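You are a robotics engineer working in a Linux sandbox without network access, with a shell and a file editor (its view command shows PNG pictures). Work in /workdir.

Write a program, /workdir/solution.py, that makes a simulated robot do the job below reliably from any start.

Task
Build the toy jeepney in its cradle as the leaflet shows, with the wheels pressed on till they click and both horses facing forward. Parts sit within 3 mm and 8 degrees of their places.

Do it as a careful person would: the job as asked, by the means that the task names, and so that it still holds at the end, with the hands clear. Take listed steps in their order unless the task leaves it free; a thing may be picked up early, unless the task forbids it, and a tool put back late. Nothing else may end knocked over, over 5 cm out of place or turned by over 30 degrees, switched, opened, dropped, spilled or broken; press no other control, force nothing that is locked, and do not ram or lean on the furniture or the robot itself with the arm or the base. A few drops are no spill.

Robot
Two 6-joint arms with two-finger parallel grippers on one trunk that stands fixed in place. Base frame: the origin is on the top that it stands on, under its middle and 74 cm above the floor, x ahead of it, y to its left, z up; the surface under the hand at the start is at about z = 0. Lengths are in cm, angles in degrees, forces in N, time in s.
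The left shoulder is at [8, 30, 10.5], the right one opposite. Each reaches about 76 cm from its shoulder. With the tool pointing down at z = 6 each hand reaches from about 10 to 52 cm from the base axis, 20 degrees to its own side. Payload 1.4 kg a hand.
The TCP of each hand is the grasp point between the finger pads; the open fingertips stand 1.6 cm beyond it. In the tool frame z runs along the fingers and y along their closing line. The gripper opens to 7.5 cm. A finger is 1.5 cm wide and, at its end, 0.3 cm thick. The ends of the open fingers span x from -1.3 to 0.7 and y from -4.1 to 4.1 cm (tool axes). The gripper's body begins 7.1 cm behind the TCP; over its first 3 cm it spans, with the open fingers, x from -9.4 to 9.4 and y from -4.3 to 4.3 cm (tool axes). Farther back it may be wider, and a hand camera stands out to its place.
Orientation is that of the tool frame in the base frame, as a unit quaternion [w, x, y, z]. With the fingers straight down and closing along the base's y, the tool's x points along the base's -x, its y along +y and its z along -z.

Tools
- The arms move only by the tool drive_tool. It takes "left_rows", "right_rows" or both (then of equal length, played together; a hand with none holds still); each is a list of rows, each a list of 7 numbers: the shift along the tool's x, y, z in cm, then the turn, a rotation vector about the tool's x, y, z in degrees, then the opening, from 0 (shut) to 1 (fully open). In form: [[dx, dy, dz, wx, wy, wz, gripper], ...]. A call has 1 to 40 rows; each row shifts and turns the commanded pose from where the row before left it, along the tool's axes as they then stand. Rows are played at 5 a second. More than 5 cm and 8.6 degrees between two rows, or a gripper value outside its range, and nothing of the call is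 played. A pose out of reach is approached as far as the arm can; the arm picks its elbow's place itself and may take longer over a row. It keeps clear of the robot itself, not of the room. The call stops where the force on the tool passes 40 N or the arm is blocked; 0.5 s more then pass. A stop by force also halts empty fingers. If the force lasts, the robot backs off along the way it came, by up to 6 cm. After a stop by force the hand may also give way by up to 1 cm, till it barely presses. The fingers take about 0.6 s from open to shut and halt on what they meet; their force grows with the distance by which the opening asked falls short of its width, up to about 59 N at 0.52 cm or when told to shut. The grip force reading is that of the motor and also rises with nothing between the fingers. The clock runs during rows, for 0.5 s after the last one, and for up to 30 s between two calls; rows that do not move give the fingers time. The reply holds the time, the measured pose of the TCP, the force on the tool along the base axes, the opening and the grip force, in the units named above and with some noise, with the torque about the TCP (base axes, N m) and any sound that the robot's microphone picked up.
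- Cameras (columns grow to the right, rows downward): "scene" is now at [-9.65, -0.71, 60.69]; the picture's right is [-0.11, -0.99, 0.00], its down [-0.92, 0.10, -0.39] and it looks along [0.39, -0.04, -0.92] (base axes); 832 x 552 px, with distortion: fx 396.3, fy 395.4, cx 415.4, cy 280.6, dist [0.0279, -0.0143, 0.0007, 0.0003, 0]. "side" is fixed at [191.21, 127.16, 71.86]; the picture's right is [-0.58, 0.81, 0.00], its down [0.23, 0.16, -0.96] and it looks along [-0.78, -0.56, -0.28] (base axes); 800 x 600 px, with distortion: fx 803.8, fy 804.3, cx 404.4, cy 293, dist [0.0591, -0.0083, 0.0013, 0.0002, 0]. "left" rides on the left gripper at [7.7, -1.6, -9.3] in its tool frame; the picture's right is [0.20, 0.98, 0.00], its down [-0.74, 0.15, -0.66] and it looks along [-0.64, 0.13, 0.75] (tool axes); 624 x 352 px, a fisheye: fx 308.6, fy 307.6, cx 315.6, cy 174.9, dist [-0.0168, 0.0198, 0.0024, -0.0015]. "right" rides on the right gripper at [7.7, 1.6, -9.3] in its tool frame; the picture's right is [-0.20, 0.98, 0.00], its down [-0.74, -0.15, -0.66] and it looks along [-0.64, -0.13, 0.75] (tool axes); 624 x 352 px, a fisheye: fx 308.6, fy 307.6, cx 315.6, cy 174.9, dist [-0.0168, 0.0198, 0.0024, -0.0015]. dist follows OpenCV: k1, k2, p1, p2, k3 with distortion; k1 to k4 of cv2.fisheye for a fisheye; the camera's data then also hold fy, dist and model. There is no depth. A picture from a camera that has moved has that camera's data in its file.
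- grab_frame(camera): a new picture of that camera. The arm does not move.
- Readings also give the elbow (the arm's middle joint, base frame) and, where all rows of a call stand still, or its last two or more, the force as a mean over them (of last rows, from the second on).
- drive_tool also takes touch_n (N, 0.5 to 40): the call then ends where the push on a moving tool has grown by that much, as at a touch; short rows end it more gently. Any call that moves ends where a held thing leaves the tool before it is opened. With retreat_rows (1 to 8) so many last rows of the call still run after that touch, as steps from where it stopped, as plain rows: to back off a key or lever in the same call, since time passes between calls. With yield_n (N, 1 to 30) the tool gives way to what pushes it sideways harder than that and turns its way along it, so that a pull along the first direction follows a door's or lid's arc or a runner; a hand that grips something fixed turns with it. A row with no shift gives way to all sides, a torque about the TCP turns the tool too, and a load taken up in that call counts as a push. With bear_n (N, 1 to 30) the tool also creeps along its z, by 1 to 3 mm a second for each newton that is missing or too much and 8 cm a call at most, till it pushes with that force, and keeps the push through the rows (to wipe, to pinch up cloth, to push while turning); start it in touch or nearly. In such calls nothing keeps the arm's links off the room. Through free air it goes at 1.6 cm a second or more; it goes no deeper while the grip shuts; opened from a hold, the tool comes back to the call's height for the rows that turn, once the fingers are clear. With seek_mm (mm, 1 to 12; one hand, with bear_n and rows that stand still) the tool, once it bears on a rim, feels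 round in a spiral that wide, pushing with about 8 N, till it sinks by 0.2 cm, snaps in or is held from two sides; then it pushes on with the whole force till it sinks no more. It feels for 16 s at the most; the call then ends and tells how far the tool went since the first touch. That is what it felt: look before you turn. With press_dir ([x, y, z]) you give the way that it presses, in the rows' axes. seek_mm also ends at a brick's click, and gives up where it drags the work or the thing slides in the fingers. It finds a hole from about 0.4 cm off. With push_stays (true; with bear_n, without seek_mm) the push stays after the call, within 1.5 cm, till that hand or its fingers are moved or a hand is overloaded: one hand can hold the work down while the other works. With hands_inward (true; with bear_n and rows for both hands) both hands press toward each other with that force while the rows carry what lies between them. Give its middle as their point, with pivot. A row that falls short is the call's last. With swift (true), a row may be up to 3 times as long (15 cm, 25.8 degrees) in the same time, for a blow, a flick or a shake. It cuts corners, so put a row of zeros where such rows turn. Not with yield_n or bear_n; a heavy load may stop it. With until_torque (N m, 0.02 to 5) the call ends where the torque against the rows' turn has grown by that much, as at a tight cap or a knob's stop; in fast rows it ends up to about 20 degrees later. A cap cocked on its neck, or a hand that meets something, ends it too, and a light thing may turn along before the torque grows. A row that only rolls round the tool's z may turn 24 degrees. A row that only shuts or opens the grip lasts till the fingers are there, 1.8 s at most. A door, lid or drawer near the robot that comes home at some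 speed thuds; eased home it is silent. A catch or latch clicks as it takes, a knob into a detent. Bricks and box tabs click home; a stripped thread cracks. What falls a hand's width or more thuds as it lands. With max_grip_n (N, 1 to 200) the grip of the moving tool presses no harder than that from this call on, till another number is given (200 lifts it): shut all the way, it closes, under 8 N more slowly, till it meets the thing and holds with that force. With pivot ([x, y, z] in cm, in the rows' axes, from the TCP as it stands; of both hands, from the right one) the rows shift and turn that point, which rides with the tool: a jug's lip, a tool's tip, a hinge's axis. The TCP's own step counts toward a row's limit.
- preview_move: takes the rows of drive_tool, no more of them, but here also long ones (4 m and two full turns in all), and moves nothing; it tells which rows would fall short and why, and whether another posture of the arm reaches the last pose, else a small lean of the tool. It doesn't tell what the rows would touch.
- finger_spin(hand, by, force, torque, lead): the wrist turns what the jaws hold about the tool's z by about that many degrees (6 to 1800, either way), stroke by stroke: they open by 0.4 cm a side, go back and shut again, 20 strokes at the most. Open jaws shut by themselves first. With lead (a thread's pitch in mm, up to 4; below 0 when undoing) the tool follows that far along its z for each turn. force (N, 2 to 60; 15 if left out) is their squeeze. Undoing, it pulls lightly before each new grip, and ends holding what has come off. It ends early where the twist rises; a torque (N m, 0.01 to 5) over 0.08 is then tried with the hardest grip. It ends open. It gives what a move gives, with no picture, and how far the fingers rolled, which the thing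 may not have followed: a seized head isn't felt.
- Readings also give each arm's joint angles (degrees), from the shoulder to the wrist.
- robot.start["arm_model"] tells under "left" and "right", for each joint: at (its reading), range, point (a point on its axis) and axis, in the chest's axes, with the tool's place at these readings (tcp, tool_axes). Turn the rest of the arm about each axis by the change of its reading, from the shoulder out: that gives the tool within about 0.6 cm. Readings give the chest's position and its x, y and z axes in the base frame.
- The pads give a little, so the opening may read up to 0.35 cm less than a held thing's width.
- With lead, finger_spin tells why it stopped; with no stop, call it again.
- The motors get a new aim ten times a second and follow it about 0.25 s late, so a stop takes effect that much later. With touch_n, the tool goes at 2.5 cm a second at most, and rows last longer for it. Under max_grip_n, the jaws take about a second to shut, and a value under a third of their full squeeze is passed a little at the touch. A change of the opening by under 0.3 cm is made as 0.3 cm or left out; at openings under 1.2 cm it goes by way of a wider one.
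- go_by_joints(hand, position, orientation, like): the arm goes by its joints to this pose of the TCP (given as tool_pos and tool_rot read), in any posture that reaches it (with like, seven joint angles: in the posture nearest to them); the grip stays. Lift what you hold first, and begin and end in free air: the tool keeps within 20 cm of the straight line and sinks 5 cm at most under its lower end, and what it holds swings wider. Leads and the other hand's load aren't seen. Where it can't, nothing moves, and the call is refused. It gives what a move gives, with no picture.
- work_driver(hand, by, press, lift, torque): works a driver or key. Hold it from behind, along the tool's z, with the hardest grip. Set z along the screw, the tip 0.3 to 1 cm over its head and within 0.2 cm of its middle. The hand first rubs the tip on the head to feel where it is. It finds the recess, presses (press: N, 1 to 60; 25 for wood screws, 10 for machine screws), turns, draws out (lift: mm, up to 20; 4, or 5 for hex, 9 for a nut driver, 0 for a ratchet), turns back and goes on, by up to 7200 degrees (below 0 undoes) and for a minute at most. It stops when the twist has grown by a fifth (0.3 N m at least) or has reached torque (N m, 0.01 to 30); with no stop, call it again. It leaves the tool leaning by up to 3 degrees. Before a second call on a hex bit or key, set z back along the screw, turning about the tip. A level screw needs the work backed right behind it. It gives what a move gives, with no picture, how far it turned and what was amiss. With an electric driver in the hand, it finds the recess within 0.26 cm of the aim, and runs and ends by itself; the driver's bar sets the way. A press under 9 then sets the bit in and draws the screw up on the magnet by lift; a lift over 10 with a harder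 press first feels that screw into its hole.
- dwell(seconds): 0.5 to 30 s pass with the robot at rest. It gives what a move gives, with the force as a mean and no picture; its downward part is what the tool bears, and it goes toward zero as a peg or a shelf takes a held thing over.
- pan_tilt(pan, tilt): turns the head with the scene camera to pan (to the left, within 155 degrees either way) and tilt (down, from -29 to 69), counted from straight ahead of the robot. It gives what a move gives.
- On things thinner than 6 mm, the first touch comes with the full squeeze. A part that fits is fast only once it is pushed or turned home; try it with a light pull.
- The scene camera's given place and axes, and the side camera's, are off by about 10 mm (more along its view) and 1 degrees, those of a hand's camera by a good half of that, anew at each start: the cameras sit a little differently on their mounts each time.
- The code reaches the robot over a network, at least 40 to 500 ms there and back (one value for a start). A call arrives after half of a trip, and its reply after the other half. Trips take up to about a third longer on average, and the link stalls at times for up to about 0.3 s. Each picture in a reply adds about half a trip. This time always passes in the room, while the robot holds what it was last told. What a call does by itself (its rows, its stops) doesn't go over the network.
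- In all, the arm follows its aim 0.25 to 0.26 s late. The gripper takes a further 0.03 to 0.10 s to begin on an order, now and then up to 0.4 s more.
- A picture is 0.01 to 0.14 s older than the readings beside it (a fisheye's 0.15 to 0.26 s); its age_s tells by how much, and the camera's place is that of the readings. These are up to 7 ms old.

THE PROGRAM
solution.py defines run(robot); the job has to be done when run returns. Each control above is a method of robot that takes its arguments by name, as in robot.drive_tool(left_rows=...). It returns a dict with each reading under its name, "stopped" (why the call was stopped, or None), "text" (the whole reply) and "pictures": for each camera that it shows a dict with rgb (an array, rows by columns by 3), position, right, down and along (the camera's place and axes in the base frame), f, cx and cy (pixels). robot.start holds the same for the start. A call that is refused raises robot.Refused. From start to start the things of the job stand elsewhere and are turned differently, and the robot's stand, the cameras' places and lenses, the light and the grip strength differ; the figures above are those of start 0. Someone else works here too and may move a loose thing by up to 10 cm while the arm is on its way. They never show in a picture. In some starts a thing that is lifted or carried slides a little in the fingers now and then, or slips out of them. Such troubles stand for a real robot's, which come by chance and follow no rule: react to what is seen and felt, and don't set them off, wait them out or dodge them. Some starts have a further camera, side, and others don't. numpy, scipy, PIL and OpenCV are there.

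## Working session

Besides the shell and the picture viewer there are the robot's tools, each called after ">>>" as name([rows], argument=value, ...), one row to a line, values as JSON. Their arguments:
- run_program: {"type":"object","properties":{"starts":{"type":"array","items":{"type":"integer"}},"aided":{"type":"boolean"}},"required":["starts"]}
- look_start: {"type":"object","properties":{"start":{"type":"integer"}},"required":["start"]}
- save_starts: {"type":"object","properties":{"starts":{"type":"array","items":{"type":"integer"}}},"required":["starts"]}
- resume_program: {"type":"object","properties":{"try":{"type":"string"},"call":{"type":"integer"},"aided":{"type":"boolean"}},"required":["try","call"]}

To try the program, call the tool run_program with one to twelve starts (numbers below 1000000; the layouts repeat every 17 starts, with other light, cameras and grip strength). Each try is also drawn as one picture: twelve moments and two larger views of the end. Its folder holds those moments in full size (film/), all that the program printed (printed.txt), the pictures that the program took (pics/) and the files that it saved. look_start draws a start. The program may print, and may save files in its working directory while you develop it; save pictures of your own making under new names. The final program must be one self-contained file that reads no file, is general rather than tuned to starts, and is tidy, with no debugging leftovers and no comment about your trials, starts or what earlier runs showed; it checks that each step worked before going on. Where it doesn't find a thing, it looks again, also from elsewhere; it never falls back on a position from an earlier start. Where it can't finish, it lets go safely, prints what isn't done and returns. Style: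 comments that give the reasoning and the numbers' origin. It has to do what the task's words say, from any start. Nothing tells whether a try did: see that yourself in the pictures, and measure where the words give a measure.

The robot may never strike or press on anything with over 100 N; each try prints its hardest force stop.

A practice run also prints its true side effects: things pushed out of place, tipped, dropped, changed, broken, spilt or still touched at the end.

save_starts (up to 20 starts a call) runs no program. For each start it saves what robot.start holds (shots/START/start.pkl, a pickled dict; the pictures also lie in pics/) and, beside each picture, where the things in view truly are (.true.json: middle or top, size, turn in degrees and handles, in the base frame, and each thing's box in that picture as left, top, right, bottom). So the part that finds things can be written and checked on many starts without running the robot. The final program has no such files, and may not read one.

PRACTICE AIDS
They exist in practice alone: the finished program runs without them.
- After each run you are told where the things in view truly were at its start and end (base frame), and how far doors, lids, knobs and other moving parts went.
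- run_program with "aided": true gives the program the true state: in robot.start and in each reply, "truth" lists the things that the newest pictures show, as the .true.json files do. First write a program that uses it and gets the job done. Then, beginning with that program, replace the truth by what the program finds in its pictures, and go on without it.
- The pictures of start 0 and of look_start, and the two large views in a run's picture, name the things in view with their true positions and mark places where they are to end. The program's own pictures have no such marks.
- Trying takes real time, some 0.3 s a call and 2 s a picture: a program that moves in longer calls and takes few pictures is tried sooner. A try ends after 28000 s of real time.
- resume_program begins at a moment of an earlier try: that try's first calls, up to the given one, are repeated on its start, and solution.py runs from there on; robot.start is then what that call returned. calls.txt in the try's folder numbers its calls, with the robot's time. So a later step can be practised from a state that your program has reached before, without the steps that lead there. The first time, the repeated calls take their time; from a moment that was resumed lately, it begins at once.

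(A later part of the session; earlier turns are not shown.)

```bash
cd /workdir; ls; cat solution.py; wc -l src/*.py
```

```text
__pycache__
build.py
cal1.pkl
cal1.py
cal2.py
cal3.pkl
cal3.py
crop.py
dev.py
devrun.py
ds.py
ds011.pkl
ds012.pkl
ed.py
fake.py
far.py
gen1.py
gen2.py
hops.py
ins.py
kerr.py
kin.py
lay.py
leaf.py
load.py
mj.py
mkds.py
mont.py
o1.txt
o2.txt
ov.py
par.pkl
path1.pkl
path2.pkl
pics
pm.py
rec.py
rect.py
runs
shots
sol_main.py
solution.py
src
src_011
src_012
start0
t1.py
t10.py
t11.py
t12.py
t13.py
t14.py
t15.py
t16.py
t2.py
t20.py
t21.py
t22.py
t23.py
t24.py
t25.py
t26.py
t27.py
t3.py
t30.py
t31.py
t32.py
t33.py
t34.py
t35.py
t36.py
t37.py
t38.py
t39.py
t4.py
t40.py
t41.py
t5.py
t6.py
t7.py
t8.py
t9.py
tr.py
v
vis0.py
import sys,os; sys.path.insert(0,'/workdir')
os.environ['OMP_NUM_THREADS']=os.environ['OPENBLAS_NUM_THREADS']='1'
import devrun,load
from devrun import *
cv2.setNumThreads(1)
def leaflet(B):
    import leaf
    L=flat(64.1,23,0); B.leaflet.put(None,L,spread(.3,.3)); arm=B.use(B.left.hand)
    for q in leaf.closeups(B.world,arm.hand,L,3):
        try: arm.travel(q,OPEN); devrun.log('LEAF',devrun.R.n); arm.shoot()
        except Setback: pass
def run(robot):
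    k=int(os.getcwd().split('start')[-1].split('_')[0])
    if k==41: devrun.AT[0]=leaflet
    main(robot,None,80)
   177 src/a_geom.py
   139 src/b_kit.py
   267 src/c_vision.py
    75 src/d_arm.py
   184 src/e_belief.py
   197 src/f_world.py
   139 src/g_plan.py
   149 src/h_arm.py
   115 src/i_grips.py
   241 src/j_planner.py
   228 src/k_scout.py
   366 src/l_builder.py
  2277 total
```

```bash
cd /workdir; cat src/l_builder.py
```

```text
# ----------------------------------------------------------------------------------------------
# The work.
# ----------------------------------------------------------------------------------------------
JUST_GRIPPED = spread((0.06, 0.03, 0.05), (0.7, 1.5, 0.7))
JUST_LEFT = spread((0.12, 0.1, 0.18), (1.5, 2, 1.5))
CARRIED = spread((0.05, 0.005, 0.04), (0.1, 1, 0.1))
TOUCHED = spread((0.06, 0.06, 0), (0, 0, 0.4))      # the play of the chassis in its cradle
# Offsets tried in turn when a part lands on a rim, along and across the line of sight, in units of
# the play: 0.15 cm in a slot or on a peg, 0.22 cm on an axle.
HOPS = [(0, 0), (0, 0), (-1, 0), (1, 0), (0, 1), (0, -1), (-2, 0), (2, 0)]
EASY_REACH = 62     # cm from an arm's foot; a grip reaches 68 cm at most, and then only at a slant


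class Builder(Scout):
    def __init__(self, robot):
        super().__init__(robot)
        self.failed, self.dragged = [], collections.defaultdict(list)

    # ---- Taking a part ----

    def sight(self, arm, part):
        """Makes sure that the part, and the board that it may be in, are where they were."""
        before, found = part.pose, self.look(arm, part)
        for thing in part.chain:
            if found[thing] is False and thing is not self.chassis:
                thing.lost = True
                raise Setback(f"the {thing.kind} is not where it was")
        if np.linalg.norm(untwist(inv(before) @ part.pose) / spread(2.5, 25)) > 1:
            raise Setback(f"the {part.kind} has been moved")

    def approach(self, arm, part, aim, opening):
        """Goes to the pose aim(), which follows the part. A part that may have been moved or is
        known only roughly is first looked at from higher up."""
        doubt = np.trace(self.world.belief.doubt(self.world.belief.between(arm.hand, part)[1])[:3, :3])
        if part.holder is None or doubt > 0.4 ** 2:
            for higher in (shift(5 * UP) @ aim(), shift(2 * UP) @ aim() @ shift(0, 0, -5)):
                q, room = arm.hand.posture(higher)
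                if room > 0 and Space(self.world, arm.hand, max(opening, 4)).clearance(q)[0] > 1:
                    arm.travel(q, max(opening, 4))
                    self.sight(arm, part)
                    break
        q, room = arm.hand.posture(aim())
        if room < -1 * DEG:
            raise Setback("out of reach")
        arm.travel(q, opening)
        self.sight(arm, part)

    def pick(self, move):
        arm, part, opening = self.use(move.hand), move.part, move.opening

        def aim(back=0):
            return part.pose @ move.grip @ move.skew @ shift(0, 0, -back)
        self.approach(arm, part, lambda: arm.stood_off(aim()), opening)
        arm.settle(arm.stood_off(aim()), 0.6)
        arm.glide(aim(STAND_OFF / 2))
        self.sight(arm, part)
        arm.settle(aim(STAND_OFF / 2), 0.3)
        if arm.glide(aim(), 0.7) or arm.miss(aim()) > 0.8:
            arm.glide(arm.stood_off(aim()))
            raise Setback(f"something is in the way of the {part.kind}")
        arm.open_to(0)
        trace("gripped", self, arm, move)
        # The pads give a little. A horse that is taken lengthwise may be met at its tail or its rump.
        if abs(arm.width - move.width + 0.1) > (0.6 if part.kind == "horse" and move.width > 1 else 0.4):
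            arm.let_go(opening)
            part.loosen(NUDGED[0])
            part.lost = not self.look(arm, part)[part]
            raise Setback(f"the fingers did not close on the {part.kind}")
        arm.held_width = arm.width
        askew = spread((0.15, 0, 0.15), (0, 4, 0)) * np.linalg.norm(rotvec(move.skew[:3, :3])) / (15 * DEG)
        part.gripped_by(arm.hand, move.grip, JUST_GRIPPED + askew)
        if np.linalg.norm(arm.reply[arm.name + "_ft_force"]) > 9:
            arm.relax()
        arm.glide(shift(LIFT) @ arm.hand.pose, 0.5)
        self.look(arm, part)

    def drag(self, part):
        """Draws a far part nearer, pressing on its edge with about 5 N. False if there is no call or
        no way for that."""
        far, hand = min(((np.linalg.norm(part.pose[:3, 3] - hand.links.foot), hand) for hand in self.arms), key=lambda pair: pair[0])
        worth_it = part.holder is None and far > EASY_REACH and len(self.dragged[part]) < 6
        plan = worth_it and plan_drag(self.world, hand, part, self.dragged[part])
        if not plan:
            return False
        (touch, pull), arm = plan, self.use(hand)
        self.dragged[part].append(touch[:3, 3])
        trace("drag", (part.pose @ touch)[:3, 3], pull, untwist(touch))
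        self.approach(arm, part, lambda: shift(2.5 * UP + 1.5 * unit(pull)) @ part.pose @ touch, 0)
        arm.glide(shift(0.8 * UP) @ part.pose @ touch)
        self.sight(arm, part)
        arm.settle(shift(0.6 * UP) @ part.pose @ touch, 0.2)
        down = arm.line_to(part.pose @ touch, 0.4)
        along = arm.line_to(shift(pull) @ part.pose @ touch, 0.6, down[-1])
        up = arm.line_to(shift(pull + 3 * UP) @ part.pose @ touch, 1.0, along[-1])
        arm.play(down + [arm.leading(T, -5 * UP) for T in down[-1:] * 3 + along] + up)
        part.local, part.lost = shift(pull) @ part.local, True
        return True

    # ---- Setting it down ----

    def turned_to_suit(self, arm, seat):
        """The seat, with the held part turned the way that suits the hand best; None if none does."""
        part = arm.load
        turns = same_looking_turns(part.kind)
        cost = pose_costs(Space(self.world, arm.hand, OPEN, [part], other_parked=True),
                          seat_pose(seat) @ turns @ inv(part.local), arm.width + SPARE_TO_LEAVE, way_out_of(seat))
        return seat._replace(local=seat.local @ turns[cost.argmin()]) if np.isfinite(cost.min()) else None

    def place(self, arm, seat):
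        """Brings the held part into the seat, looking and feeling; it is still held at the end."""
        part, watch = arm.load, [arm.load] + [seat.holder] * (seat.holder is not None)
        way = unit(way_out_of(seat))
        on_axle = abs(way @ UP) < 0.5
        depth, play = (1.05, 0.22) if on_axle else (0.8, 0.15)      # how far it goes in, and its play
        # The camera sees a panel edge-on and can't tell well where its ends are. So it goes in toe
        # first, slides up to the slot's end and then lowers its heel, as one does by hand.
        toe_first = part.kind == "panel" and seat.holder is self.chassis
        toe = np.array([7.46 * np.sign(part.local[0, 0]) * toe_first, 0, 0])
        heel_up = shift(toe - 0.5 * unit(toe)) @ pose(rot(3 * DEG * np.cross(UP, unit(toe)))) @ shift(-toe)

        def aim(gap, hop=(0, 0), stance=heel_up):
            """The tool's pose with the part `gap` cm short of its seat."""
            sight = unit(np.cross(way, np.cross(seat_pose(seat)[:3, 3] - arm.hand.camera.pose[:3, 3], way)))
            aside = play * (hop[0] * sight + hop[1] * np.cross(way, sight))
            return shift(gap * way + aside) @ seat_pose(seat) @ stance @ inv(part.local)

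        def short():
            return (apply(part.pose, toe) - apply(seat_pose(seat), toe)) @ way

        def lower(to, hop, stance):
            """Goes down in short steps, so as not to press hard on a rim; False if held up."""
            for _ in range(4):
                before, step = short(), min(short() - to, 0.33)
                if step < 0.12 or -way @ arm.reply[arm.name + "_ft_force"] < -12:
                    break
                arm.glide(aim(before - step, hop, stance), 0.2)
                trace("seated", self, arm, seat)
                if before - short() < step / 3:
                    break
            return short() < to + 0.27
        q, room = arm.hand.postures(np.array([shift(up * UP) @ aim(gap) for gap, up in ((depth + 1, 0.8), (1.5, 3), (1.5, 0))]))
        arm.travel(q[np.argmax(np.minimum(Space(self.world, arm.hand, arm.width).clearance(q), 0.4) - (room < 0))])
        part.loosen(CARRIED)
        self.look(arm, *watch)
        if seat.holder is None:
            arm.glide(aim(0.5), 0.7)
            arm.settle(aim(0.5), 0.2)
            arm.glide(aim(-0.05), 0.25)
            return
        for hop in HOPS:
            arm.glide(aim(depth + 0.35, hop), 0.6)
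            self.look(arm, *watch)
            arm.settle(aim(depth + 0.3, hop), 0.11)
            trace("hover", self, arm, seat)
            arm.glide(aim(depth - 0.45, hop), 0.2)
            trace("seated", self, arm, seat)
            if on_axle:
                if self.press(arm, -way, short):
                    return
            elif toe_first:
                if lower(0.2, hop, heel_up):
                    slide = arm.line_to(shift(seat_pose(seat)[:3, :3] @ unit(toe) * 0.8) @ arm.hand.pose, 0.25)
                    arm.play(slide + arm.line_to(aim(0.25, hop, shift(0.3 * unit(toe))), 0.2, slide[-1]))
                    trace("seated", self, arm, seat)
                    if lower(-0.05, hop, np.eye(4)):
                        return
            elif lower(-0.05, hop, np.eye(4)):
                self.centre(arm, aim(short() + 0.1, hop))
                trace("seated", self, arm, seat)
                return
            arm.glide(shift((depth + 0.35 - short()) * way) @ arm.hand.pose, 0.5)
            part.loosen(CARRIED)
            seat.holder.loosen(TOUCHED)
        raise Setback(f"the {part.kind} does not go into its place")

    def centre(self, arm, T):
        """On its way down, friction leads the arm up to 2 mm aside. That is made up before letting go:
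        nothing stops the roof lengthwise, and the play of parts that sit on other parts adds up."""
        for _ in range(5):
            middle = apply(arm.load.local, arm.load.shape.centre)
            if np.linalg.norm((apply(T, middle) - apply(arm.hand.pose, middle))[:2]) > 0.07:
                arm.glide(T, 0.2)

    def press(self, arm, way, short):
        """Pushes a wheel along its axle, harder and harder, until it is heard to click. If the first
        push leaves it far short, the axle has missed the bore."""
        unloaded, clicks = arm.reading, arm.clicks
        for newtons in (10, 16, 22, 28, 34):
            stopped = arm.lean(newtons, way, unloaded)
            trace("press", newtons, short(), untwist(inv(unloaded) @ arm.reading) / spread(1, 1))
            if stopped or arm.clicks > clicks or not -1.2 < short() < 0.8 - newtons / 30:
                break
        arm.relax()
        return arm.clicks > clicks

    def release(self, arm, seat):
        """Lets go, draws back, and tells whether the part sits in its seat."""
        part, clicked = arm.load, abs(way_out_of(seat) @ UP) < 0.5
        if seat.holder is None:
            part.hand_to(None, spread((0.1, 0.1, 0.15), 2))
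        else:
            part.put(seat.holder, seat.local, IN_SLOT if clicked else JUST_LEFT)
            seat.holder.loosen(TOUCHED)
        arm.let_go(arm.width + SPARE_TO_LEAVE + 0.1)
        if clicked:
            self.look(arm)
            return True
        sits = self.sits(part, seat, arm.shoot())
        part.lost |= sits is None
        return sits

    def sits(self, part, seat, shot):
        """Whether the part is in its seat with all its foot down; None if no picture tells. A long
        part may rest on a rim with one end, 0.74 cm up; if this picture can't rule that out, others
        are taken. The roof's place along the body shows only from the side, and has to be within
        half the tolerance, as it carries the sign."""
        foot, verdicts, eyes = np.vstack(part.shape.solids[0][:2])[::2] * (1, 1, 0), [], []
        is_roof = part is self.roof and seat.holder is not None
        for k in range(3):
            verdicts.append(self.study(shot, part)[part])
            trace("left", self, part, seat)
            if any(verdicts) and seat.holder is None:
                return True
            if any(verdicts) and k >= is_roof:
                T, rows = self.world.belief.between(seat.holder, part)
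                step, off = untwist(inv(seat.local) @ T), np.abs(apply(inv(seat.local) @ T, foot) - foot)
                heights = np.c_[np.tile(UP, (len(foot), 1)), np.cross(foot, UP)] @ rows
                doubt = 1.5 * np.sqrt(self.world.belief.doubt(heights).diagonal()) * (k < 2)
                trace("corners", off[:, 2], doubt, off[:, :2].max(0))
                if (off[:, 2] + doubt).max() < 0.37 and off[:, :2].mean(0).max() < 0.27 and abs(step[0]) * is_roof < 0.14:
                    part.put(seat.holder, seat.local @ flat(step[0], step[1], step[5]), IN_SLOT)
                    return True
            if k < 2:
                eyes.append(shot.hand.camera.pose[:3, 3])
                shot = self.view(apply(part.pose, part.shape.centre), [part], eyes, part.pose[:3, 1] if is_roof else None)
        part.lost = not any(verdicts) and verdicts.count(False) > 1
        return False if any(verdicts) or part.lost else None

    # ---- The steps ----

    def carry_out(self, move):
        """Makes a move; gives the seat in which the part then sits."""
        trace("move", self, move)
        arm, part = self.arms[move.hand], move.part
        self.failed.append(move)        # until it has worked
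        if arm.load is not part:
            self.pick(move)
        turned = self.turned_to_suit(arm, move.seat)
        if turned is None:
            raise Setback(f"the {part.kind} sits in the fingers otherwise than planned")
        self.place(arm, turned)
        if not self.release(arm, turned):
            raise Setback(f"the {part.kind} does not sit right")
        self.failed.pop()
        return move.seat

    def in_the_way(self, part, seat):
        """The waiting part, nearest first, without which this one could be taken and set in place."""
        places = np.array([part.pose[:3, 3], seat_pose(seat)[:3, 3]])

        def distance(thing):
            return cKDTree(apply(thing.pose, thing.shape.skin)).query(places)[0].min()
        near = sorted((thing for thing in self.world.things if thing.known and thing.kind in FACES and thing is not part
                       and thing.holder in (None, *self.boards.values()) and distance(thing) < 16), key=distance)

        def possible(without):
            planner = Planner(self.world, part, without)
            return np.isfinite(planner.take.min() + planner.leaves(seat).min())
        if near and not possible(()) and possible(near):
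            return next((thing for thing in near if possible([thing])), near[0])
        return None

    def take_stock(self, needed):
        for thing in self.world.things:
            if not thing.known and all(link.known for link in thing.chain[:-1]):
                if thing in needed or thing not in self.missing:
                    self.search(thing)
                if thing in needed and not thing.known:
                    raise Impasse(f"the {thing.kind} was not found")

    def advance(self, part, seat):
        """Does the next thing that brings the part nearer to its seat. True once it sits there."""
        held = next((arm.load for arm in self.arms.values() if arm.load), None)
        if held is None:
            self.take_stock(part.chain + seat.holder.chain)
        places = [seat_pose(seat)[:3, 3], part.pose[:3, 3]]
        if held in (None, part):
            planner = Planner(self.world, part, failed=self.failed)
            if planner.take.min() > 6 and self.drag(part):
                return False
            move = planner.next_move(seat)
            if np.isfinite(move.cost):
                return self.carry_out(move) is seat
        other = held or self.in_the_way(part, seat)
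        move = other and Planner(self.world, other, keep_off=places, failed=self.failed).to_stop()
        if move and np.isfinite(move.cost):
            self.carry_out(move)
        else:
            part.lost = held is None
            raise Impasse(f"there is no way to bring the {part.kind} to its place")
        return False

    def mount(self, part, seat):
        """Gives up after many tries, or when no plan is found thrice, with a fresh look in between."""
        reason, impasses = "it took too many moves", 0
        for _ in range(18):
            try:
                if self.advance(part, seat):
                    return
            except Setback as setback:
                reason = str(setback)
                trace("SETBACK", reason)
                impasses += isinstance(setback, Impasse)
                if impasses == 3:
                    break
        raise Setback(reason)

    def make_good(self, part, seat):
        """Looks at a mounted part again, and sets it right if a later step has disturbed it."""
        part.loosen(JUST_LEFT)
        if self.sits(part, seat, self.view(apply(part.pose, part.shape.centre), [part])) is False:
            self.mount(part, seat)

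    def clear_hands(self):
        """Sets down what is still held, and parks the arms."""
        for arm, _ in itertools.product(self.arms.values(), range(3)):
            with contextlib.suppress(Setback):
                move = arm.load and Planner(self.world, arm.load).to_stop()
                if move and np.isfinite(move.cost):
                    self.carry_out(move)
                if np.abs(arm.q - arm.hand.parking).max() > 0.1:
                    arm.travel(arm.hand.parking)

    def steps(self):
        """The leaflet's steps: each part with its seat."""
        def on(holder, x, y, z):
            return Seat(holder, shift(x, y, z), LIFT)
        chassis, stock = self.chassis, self.stock
        steps = [(stock[side][k], Seat(chassis, flat(x, side * 5.05, (1 - side) * np.pi / 2, AXLE_Z), np.array([0, side * 1.5, 0])))
                 for side in (1, -1) for k, x in enumerate(AXLES_X)]
        steps += [(bench, on(chassis, 5.7, side * 1.95, DECK)) for bench, side in zip(self.benches, SIDES)]
        steps += [(stock[1][4], on(chassis, -4.39, 0, DECK)), (self.bonnet, on(chassis, -8.76, 0, DECK))]
        steps += [(stock[side][2], on(chassis, 4.19, side * 3.55, DECK)) for side in SIDES]
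        steps += [(self.roof, on(chassis, 3.3, 0, 10.41)), (self.sign, on(self.roof, -7.08, 0, 1.16))]
        return steps + [(stock[side][3], on(self.bonnet, -1.79, side * 1.6, 3.31)) for side in SIDES]


def run(robot):
    builder = Builder(robot)
    steps = builder.steps()
    # The last four parts sit loosely on top, where the hand goes on working: they are checked again.
    todo = [(builder.mount, *step) for step in steps] + [(builder.make_good, *step) for step in steps[-4:]]
    builder.survey()
    try:
        while todo:
            action, part, seat = todo[0]
            trace("step", builder, len(steps) + 4 - len(todo))
            action(part, seat)
            todo.pop(0)
        print("The jeepney is built.")
    except Setback as setback:
        left = [part.kind for action, part, _ in todo if action == builder.mount] or [todo[0][1].kind]
        print(f"Stopped, as {setback}. Not in place: {', '.join(left)}.")
    builder.clear_hands()
```

```bash
cd /workdir; cat devrun.py; rm -f STOP; cp -r src src_013
```

```text
"""Development harness: logging, overlays, checkpoints."""
import load,pickle,time,os,traceback
from load import *
class Rec:
    def __init__(s,robot): s.r=robot; s.start=robot.start; s.Refused=robot.Refused; s.n=0; s.t0=time.time(); s.limit=1e18; s.truth={}; s.clock=0; s.f=open('rec.pkl','wb'); s.note(robot.start); pickle.dump(('start',None,robot.start),s.f)
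    def note(s,r):
        s.clock=r.get('clock',s.clock)
        if 'truth' in r: s.truth=r['truth']
    def __getattr__(s,k):
        if k.startswith('__'): raise AttributeError(k)
        def call(**a):
            if time.time()>s.limit or os.path.exists('/workdir/STOP'): raise TimeUp
            r=getattr(s.r,k)(**a); s.n+=1; s.note(r); pickle.dump((k,a,r),s.f); s.f.flush(); return r
        return call
LOG=None; R=None
def log(*a): print(*a,file=LOG,flush=True)
def f(v,n=2): return ' '.join(f'{x:.{n}f}' for x in np.ravel(v))
def fT(T): d=untwist(T); return f(d[:3])+' | '+f(d[3:]/DEG,1)
TRK=[]; AT={}
def vs_truth(B,things):
    """believed minus true middle, in the chassis frame"""
    ch=[t for t in R.truth if 'chassis' in t['name']]
    if ch: R.ch=ch[0]
    if not things or 'ch' not in R.__dict__: return ''
    C=flat(*R.ch['centre'][:2],R.ch['yaw']*DEG); th=things[0]; c=[t for t in R.truth if NAMES.get(t['name'])==th.kind]
    if not c or not th.known: return ''
    p=apply(inv(B.chassis.pose)@th.pose,th.shape.centre)-(B.chassis.shape.centre[0],0,0); t=min(c,key=lambda t:np.linalg.norm(apply(inv(C),t['centre'])-p))
    return '|| true '+f(apply(inv(C),t['centre']),1)+f" yaw {t['yaw']-R.ch['yaw']:.0f} err "+f(p-apply(inv(C),t['centre']))+('' if R.ch['centre'][2]==3.8 else f" CHASSIS z {R.ch['centre'][2]}")
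def hook(what,*a):
    t=f'{R.n:4d} {R.clock:6.1f} {(time.time()-R.t0)/60:5.1f}m'
    if what=='play':
        arm,rows,o=a; r=arm.reply; n=arm.name; extra=[l for l in r['text'].split('\n') if not l.startswith(('left','right','clock','chest','head','truth'))]
        log(t,n[0],f'rows {len(rows)}',{k:v for k,v in o.items() if k!='press_dir'} or '','lag',fT(inv(arm.reading)@arm.command),'F',f(r[n+'_ft_force'],0),'w',arm.width,r['stopped'] or '',' '.join(extra)[:300])
    elif what=='track':
        W,shot,th,m,found=a
        if m.length: TRK.append(f"{getattr(th,'kind','hand')}{'' if found else '!'} {m.score:.2f}/{m.surprise:.1f}/{m.length:.0f}")
    elif what=='look':
        B,shot,things,found=a; log(t,'  look',', '.join(TRK),vs_truth(B,things)); TRK.clear()
        pickle.dump((shot.view.image.clip(0,255).astype(np.uint8),shot.hand.lens,[(sh.solids,T) for sh,T in B.world.scene(shot.hand)]),open(f'o{R.n:04d}.pkl','wb'))
    elif what=='fit':
        W,shot,th,m,place=a; log(t,'  fit',th.kind,f(m.lying[:2,3],0),f'{yaw_of(m.lying)/DEG:.0f} {m.score:.2f}/{m.evidence:.1f}')
    elif what=='move':
        B,m=a; TRK.clear(); log(t,'MOVE',m.part.kind,m.hand.name,f'cost {m.cost:.1f}','grip',fT(m.grip),'skew',f(rotvec(m.skew[:3,:3])/DEG,0),'to',getattr(m.seat and m.seat.holder,'kind','table'))
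    elif what=='gripped':
        B,arm,m=a; log(t,'  gripped',arm.width,'of',m.width,'off',fT(inv(m.part.pose@m.grip@m.skew)@arm.hand.pose))
    elif what in('seated','hover'):
        B,arm,seat=a; log(t,'  '+what,fT(inv(seat_pose(seat))@arm.load.pose),'in hand',fT(arm.load.local))
    elif what=='step':
        B,k=a; save(B,k)
        if k in AT: AT[k](B)
    elif what=='left':
        B,part,seat=a; log(t,'  LEFT',part.kind,fT(inv(seat_pose(seat))@part.pose))
    else: log(t,'  ',what,*[x if isinstance(x,(str,int)) else f(x) for x in a if isinstance(x,(str,int,float,np.ndarray))])
def begin(robot):
    global LOG,R
    LOG=open('log.txt','w'); R=Rec(robot); TR['hook']=hook; return R
def save(B,name):
    for a in B.arms.values(): a.robot=None; a.reply={k:v for k,v in a.reply.items() if k not in('pictures','truth')}
    pickle.dump((B,R.n),open(f'ck_{name}.pkl','wb')); log('CHECKPOINT',name,'call',R.n)
    for a in B.arms.values(): a.robot=R
def restore(path):
    B,R.n=pickle.load(open(path,'rb'))
    for a in B.arms.values(): a.robot=R
    return B
class TimeUp(BaseException): pass
def main(robot,order=None,minutes=1e9):
    R=begin(robot); R.limit=time.time()+60*minutes
    try:
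        if order is None: load.run(R)
        else: B=Builder(R); B.survey(); steps=B.steps()
        for k in order or ():
            if callable(k): k(B); continue
            part,seat=steps[k]; save(B,k)
            try: B.mount(part,seat)
            except Exception as e:
                log(traceback.format_exc()); print(k,part.kind,repr(e))
                if not isinstance(e,Setback) or any(a.load for a in B.arms.values()): break
    except TimeUp: print('time up')
    except Exception: log(traceback.format_exc()); print(traceback.format_exc())
    log('END real',time.time()-R.t0,'cpu',time.process_time())
_route=Space.route
def _dbg(S,a,b,*x):
    r=_route(S,a,b,*x)
    if r is None:
        log('NOWAY',S.hand.name,a/DEG,b/DEG,'clear',S.clearance(np.array([a,b])),'room',S.hand.links.room(np.array([a,b]))/DEG,'\n exits',S.clearance(np.array(S.exits(a))),S.clearance(np.array(S.exits(b))),S.hand.pose_at(a)[:3,3],S.hand.pose_at(b)[:3,3])
        c,rad=arm_balls(S.hand,np.array([a,b]),S.width,S.load)
        for sh,T in S.bodies:
            g=[gaps(x,rad,[(sh,T)]) for x in c]
            if min(map(min,g))<1: log('   near',[k for k,v in SHAPES.items() if v is sh],[f'{x.min():.2f} ball {x.argmin()}/{len(x)}' for x in g])
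    return r
Space.route=_dbg
```

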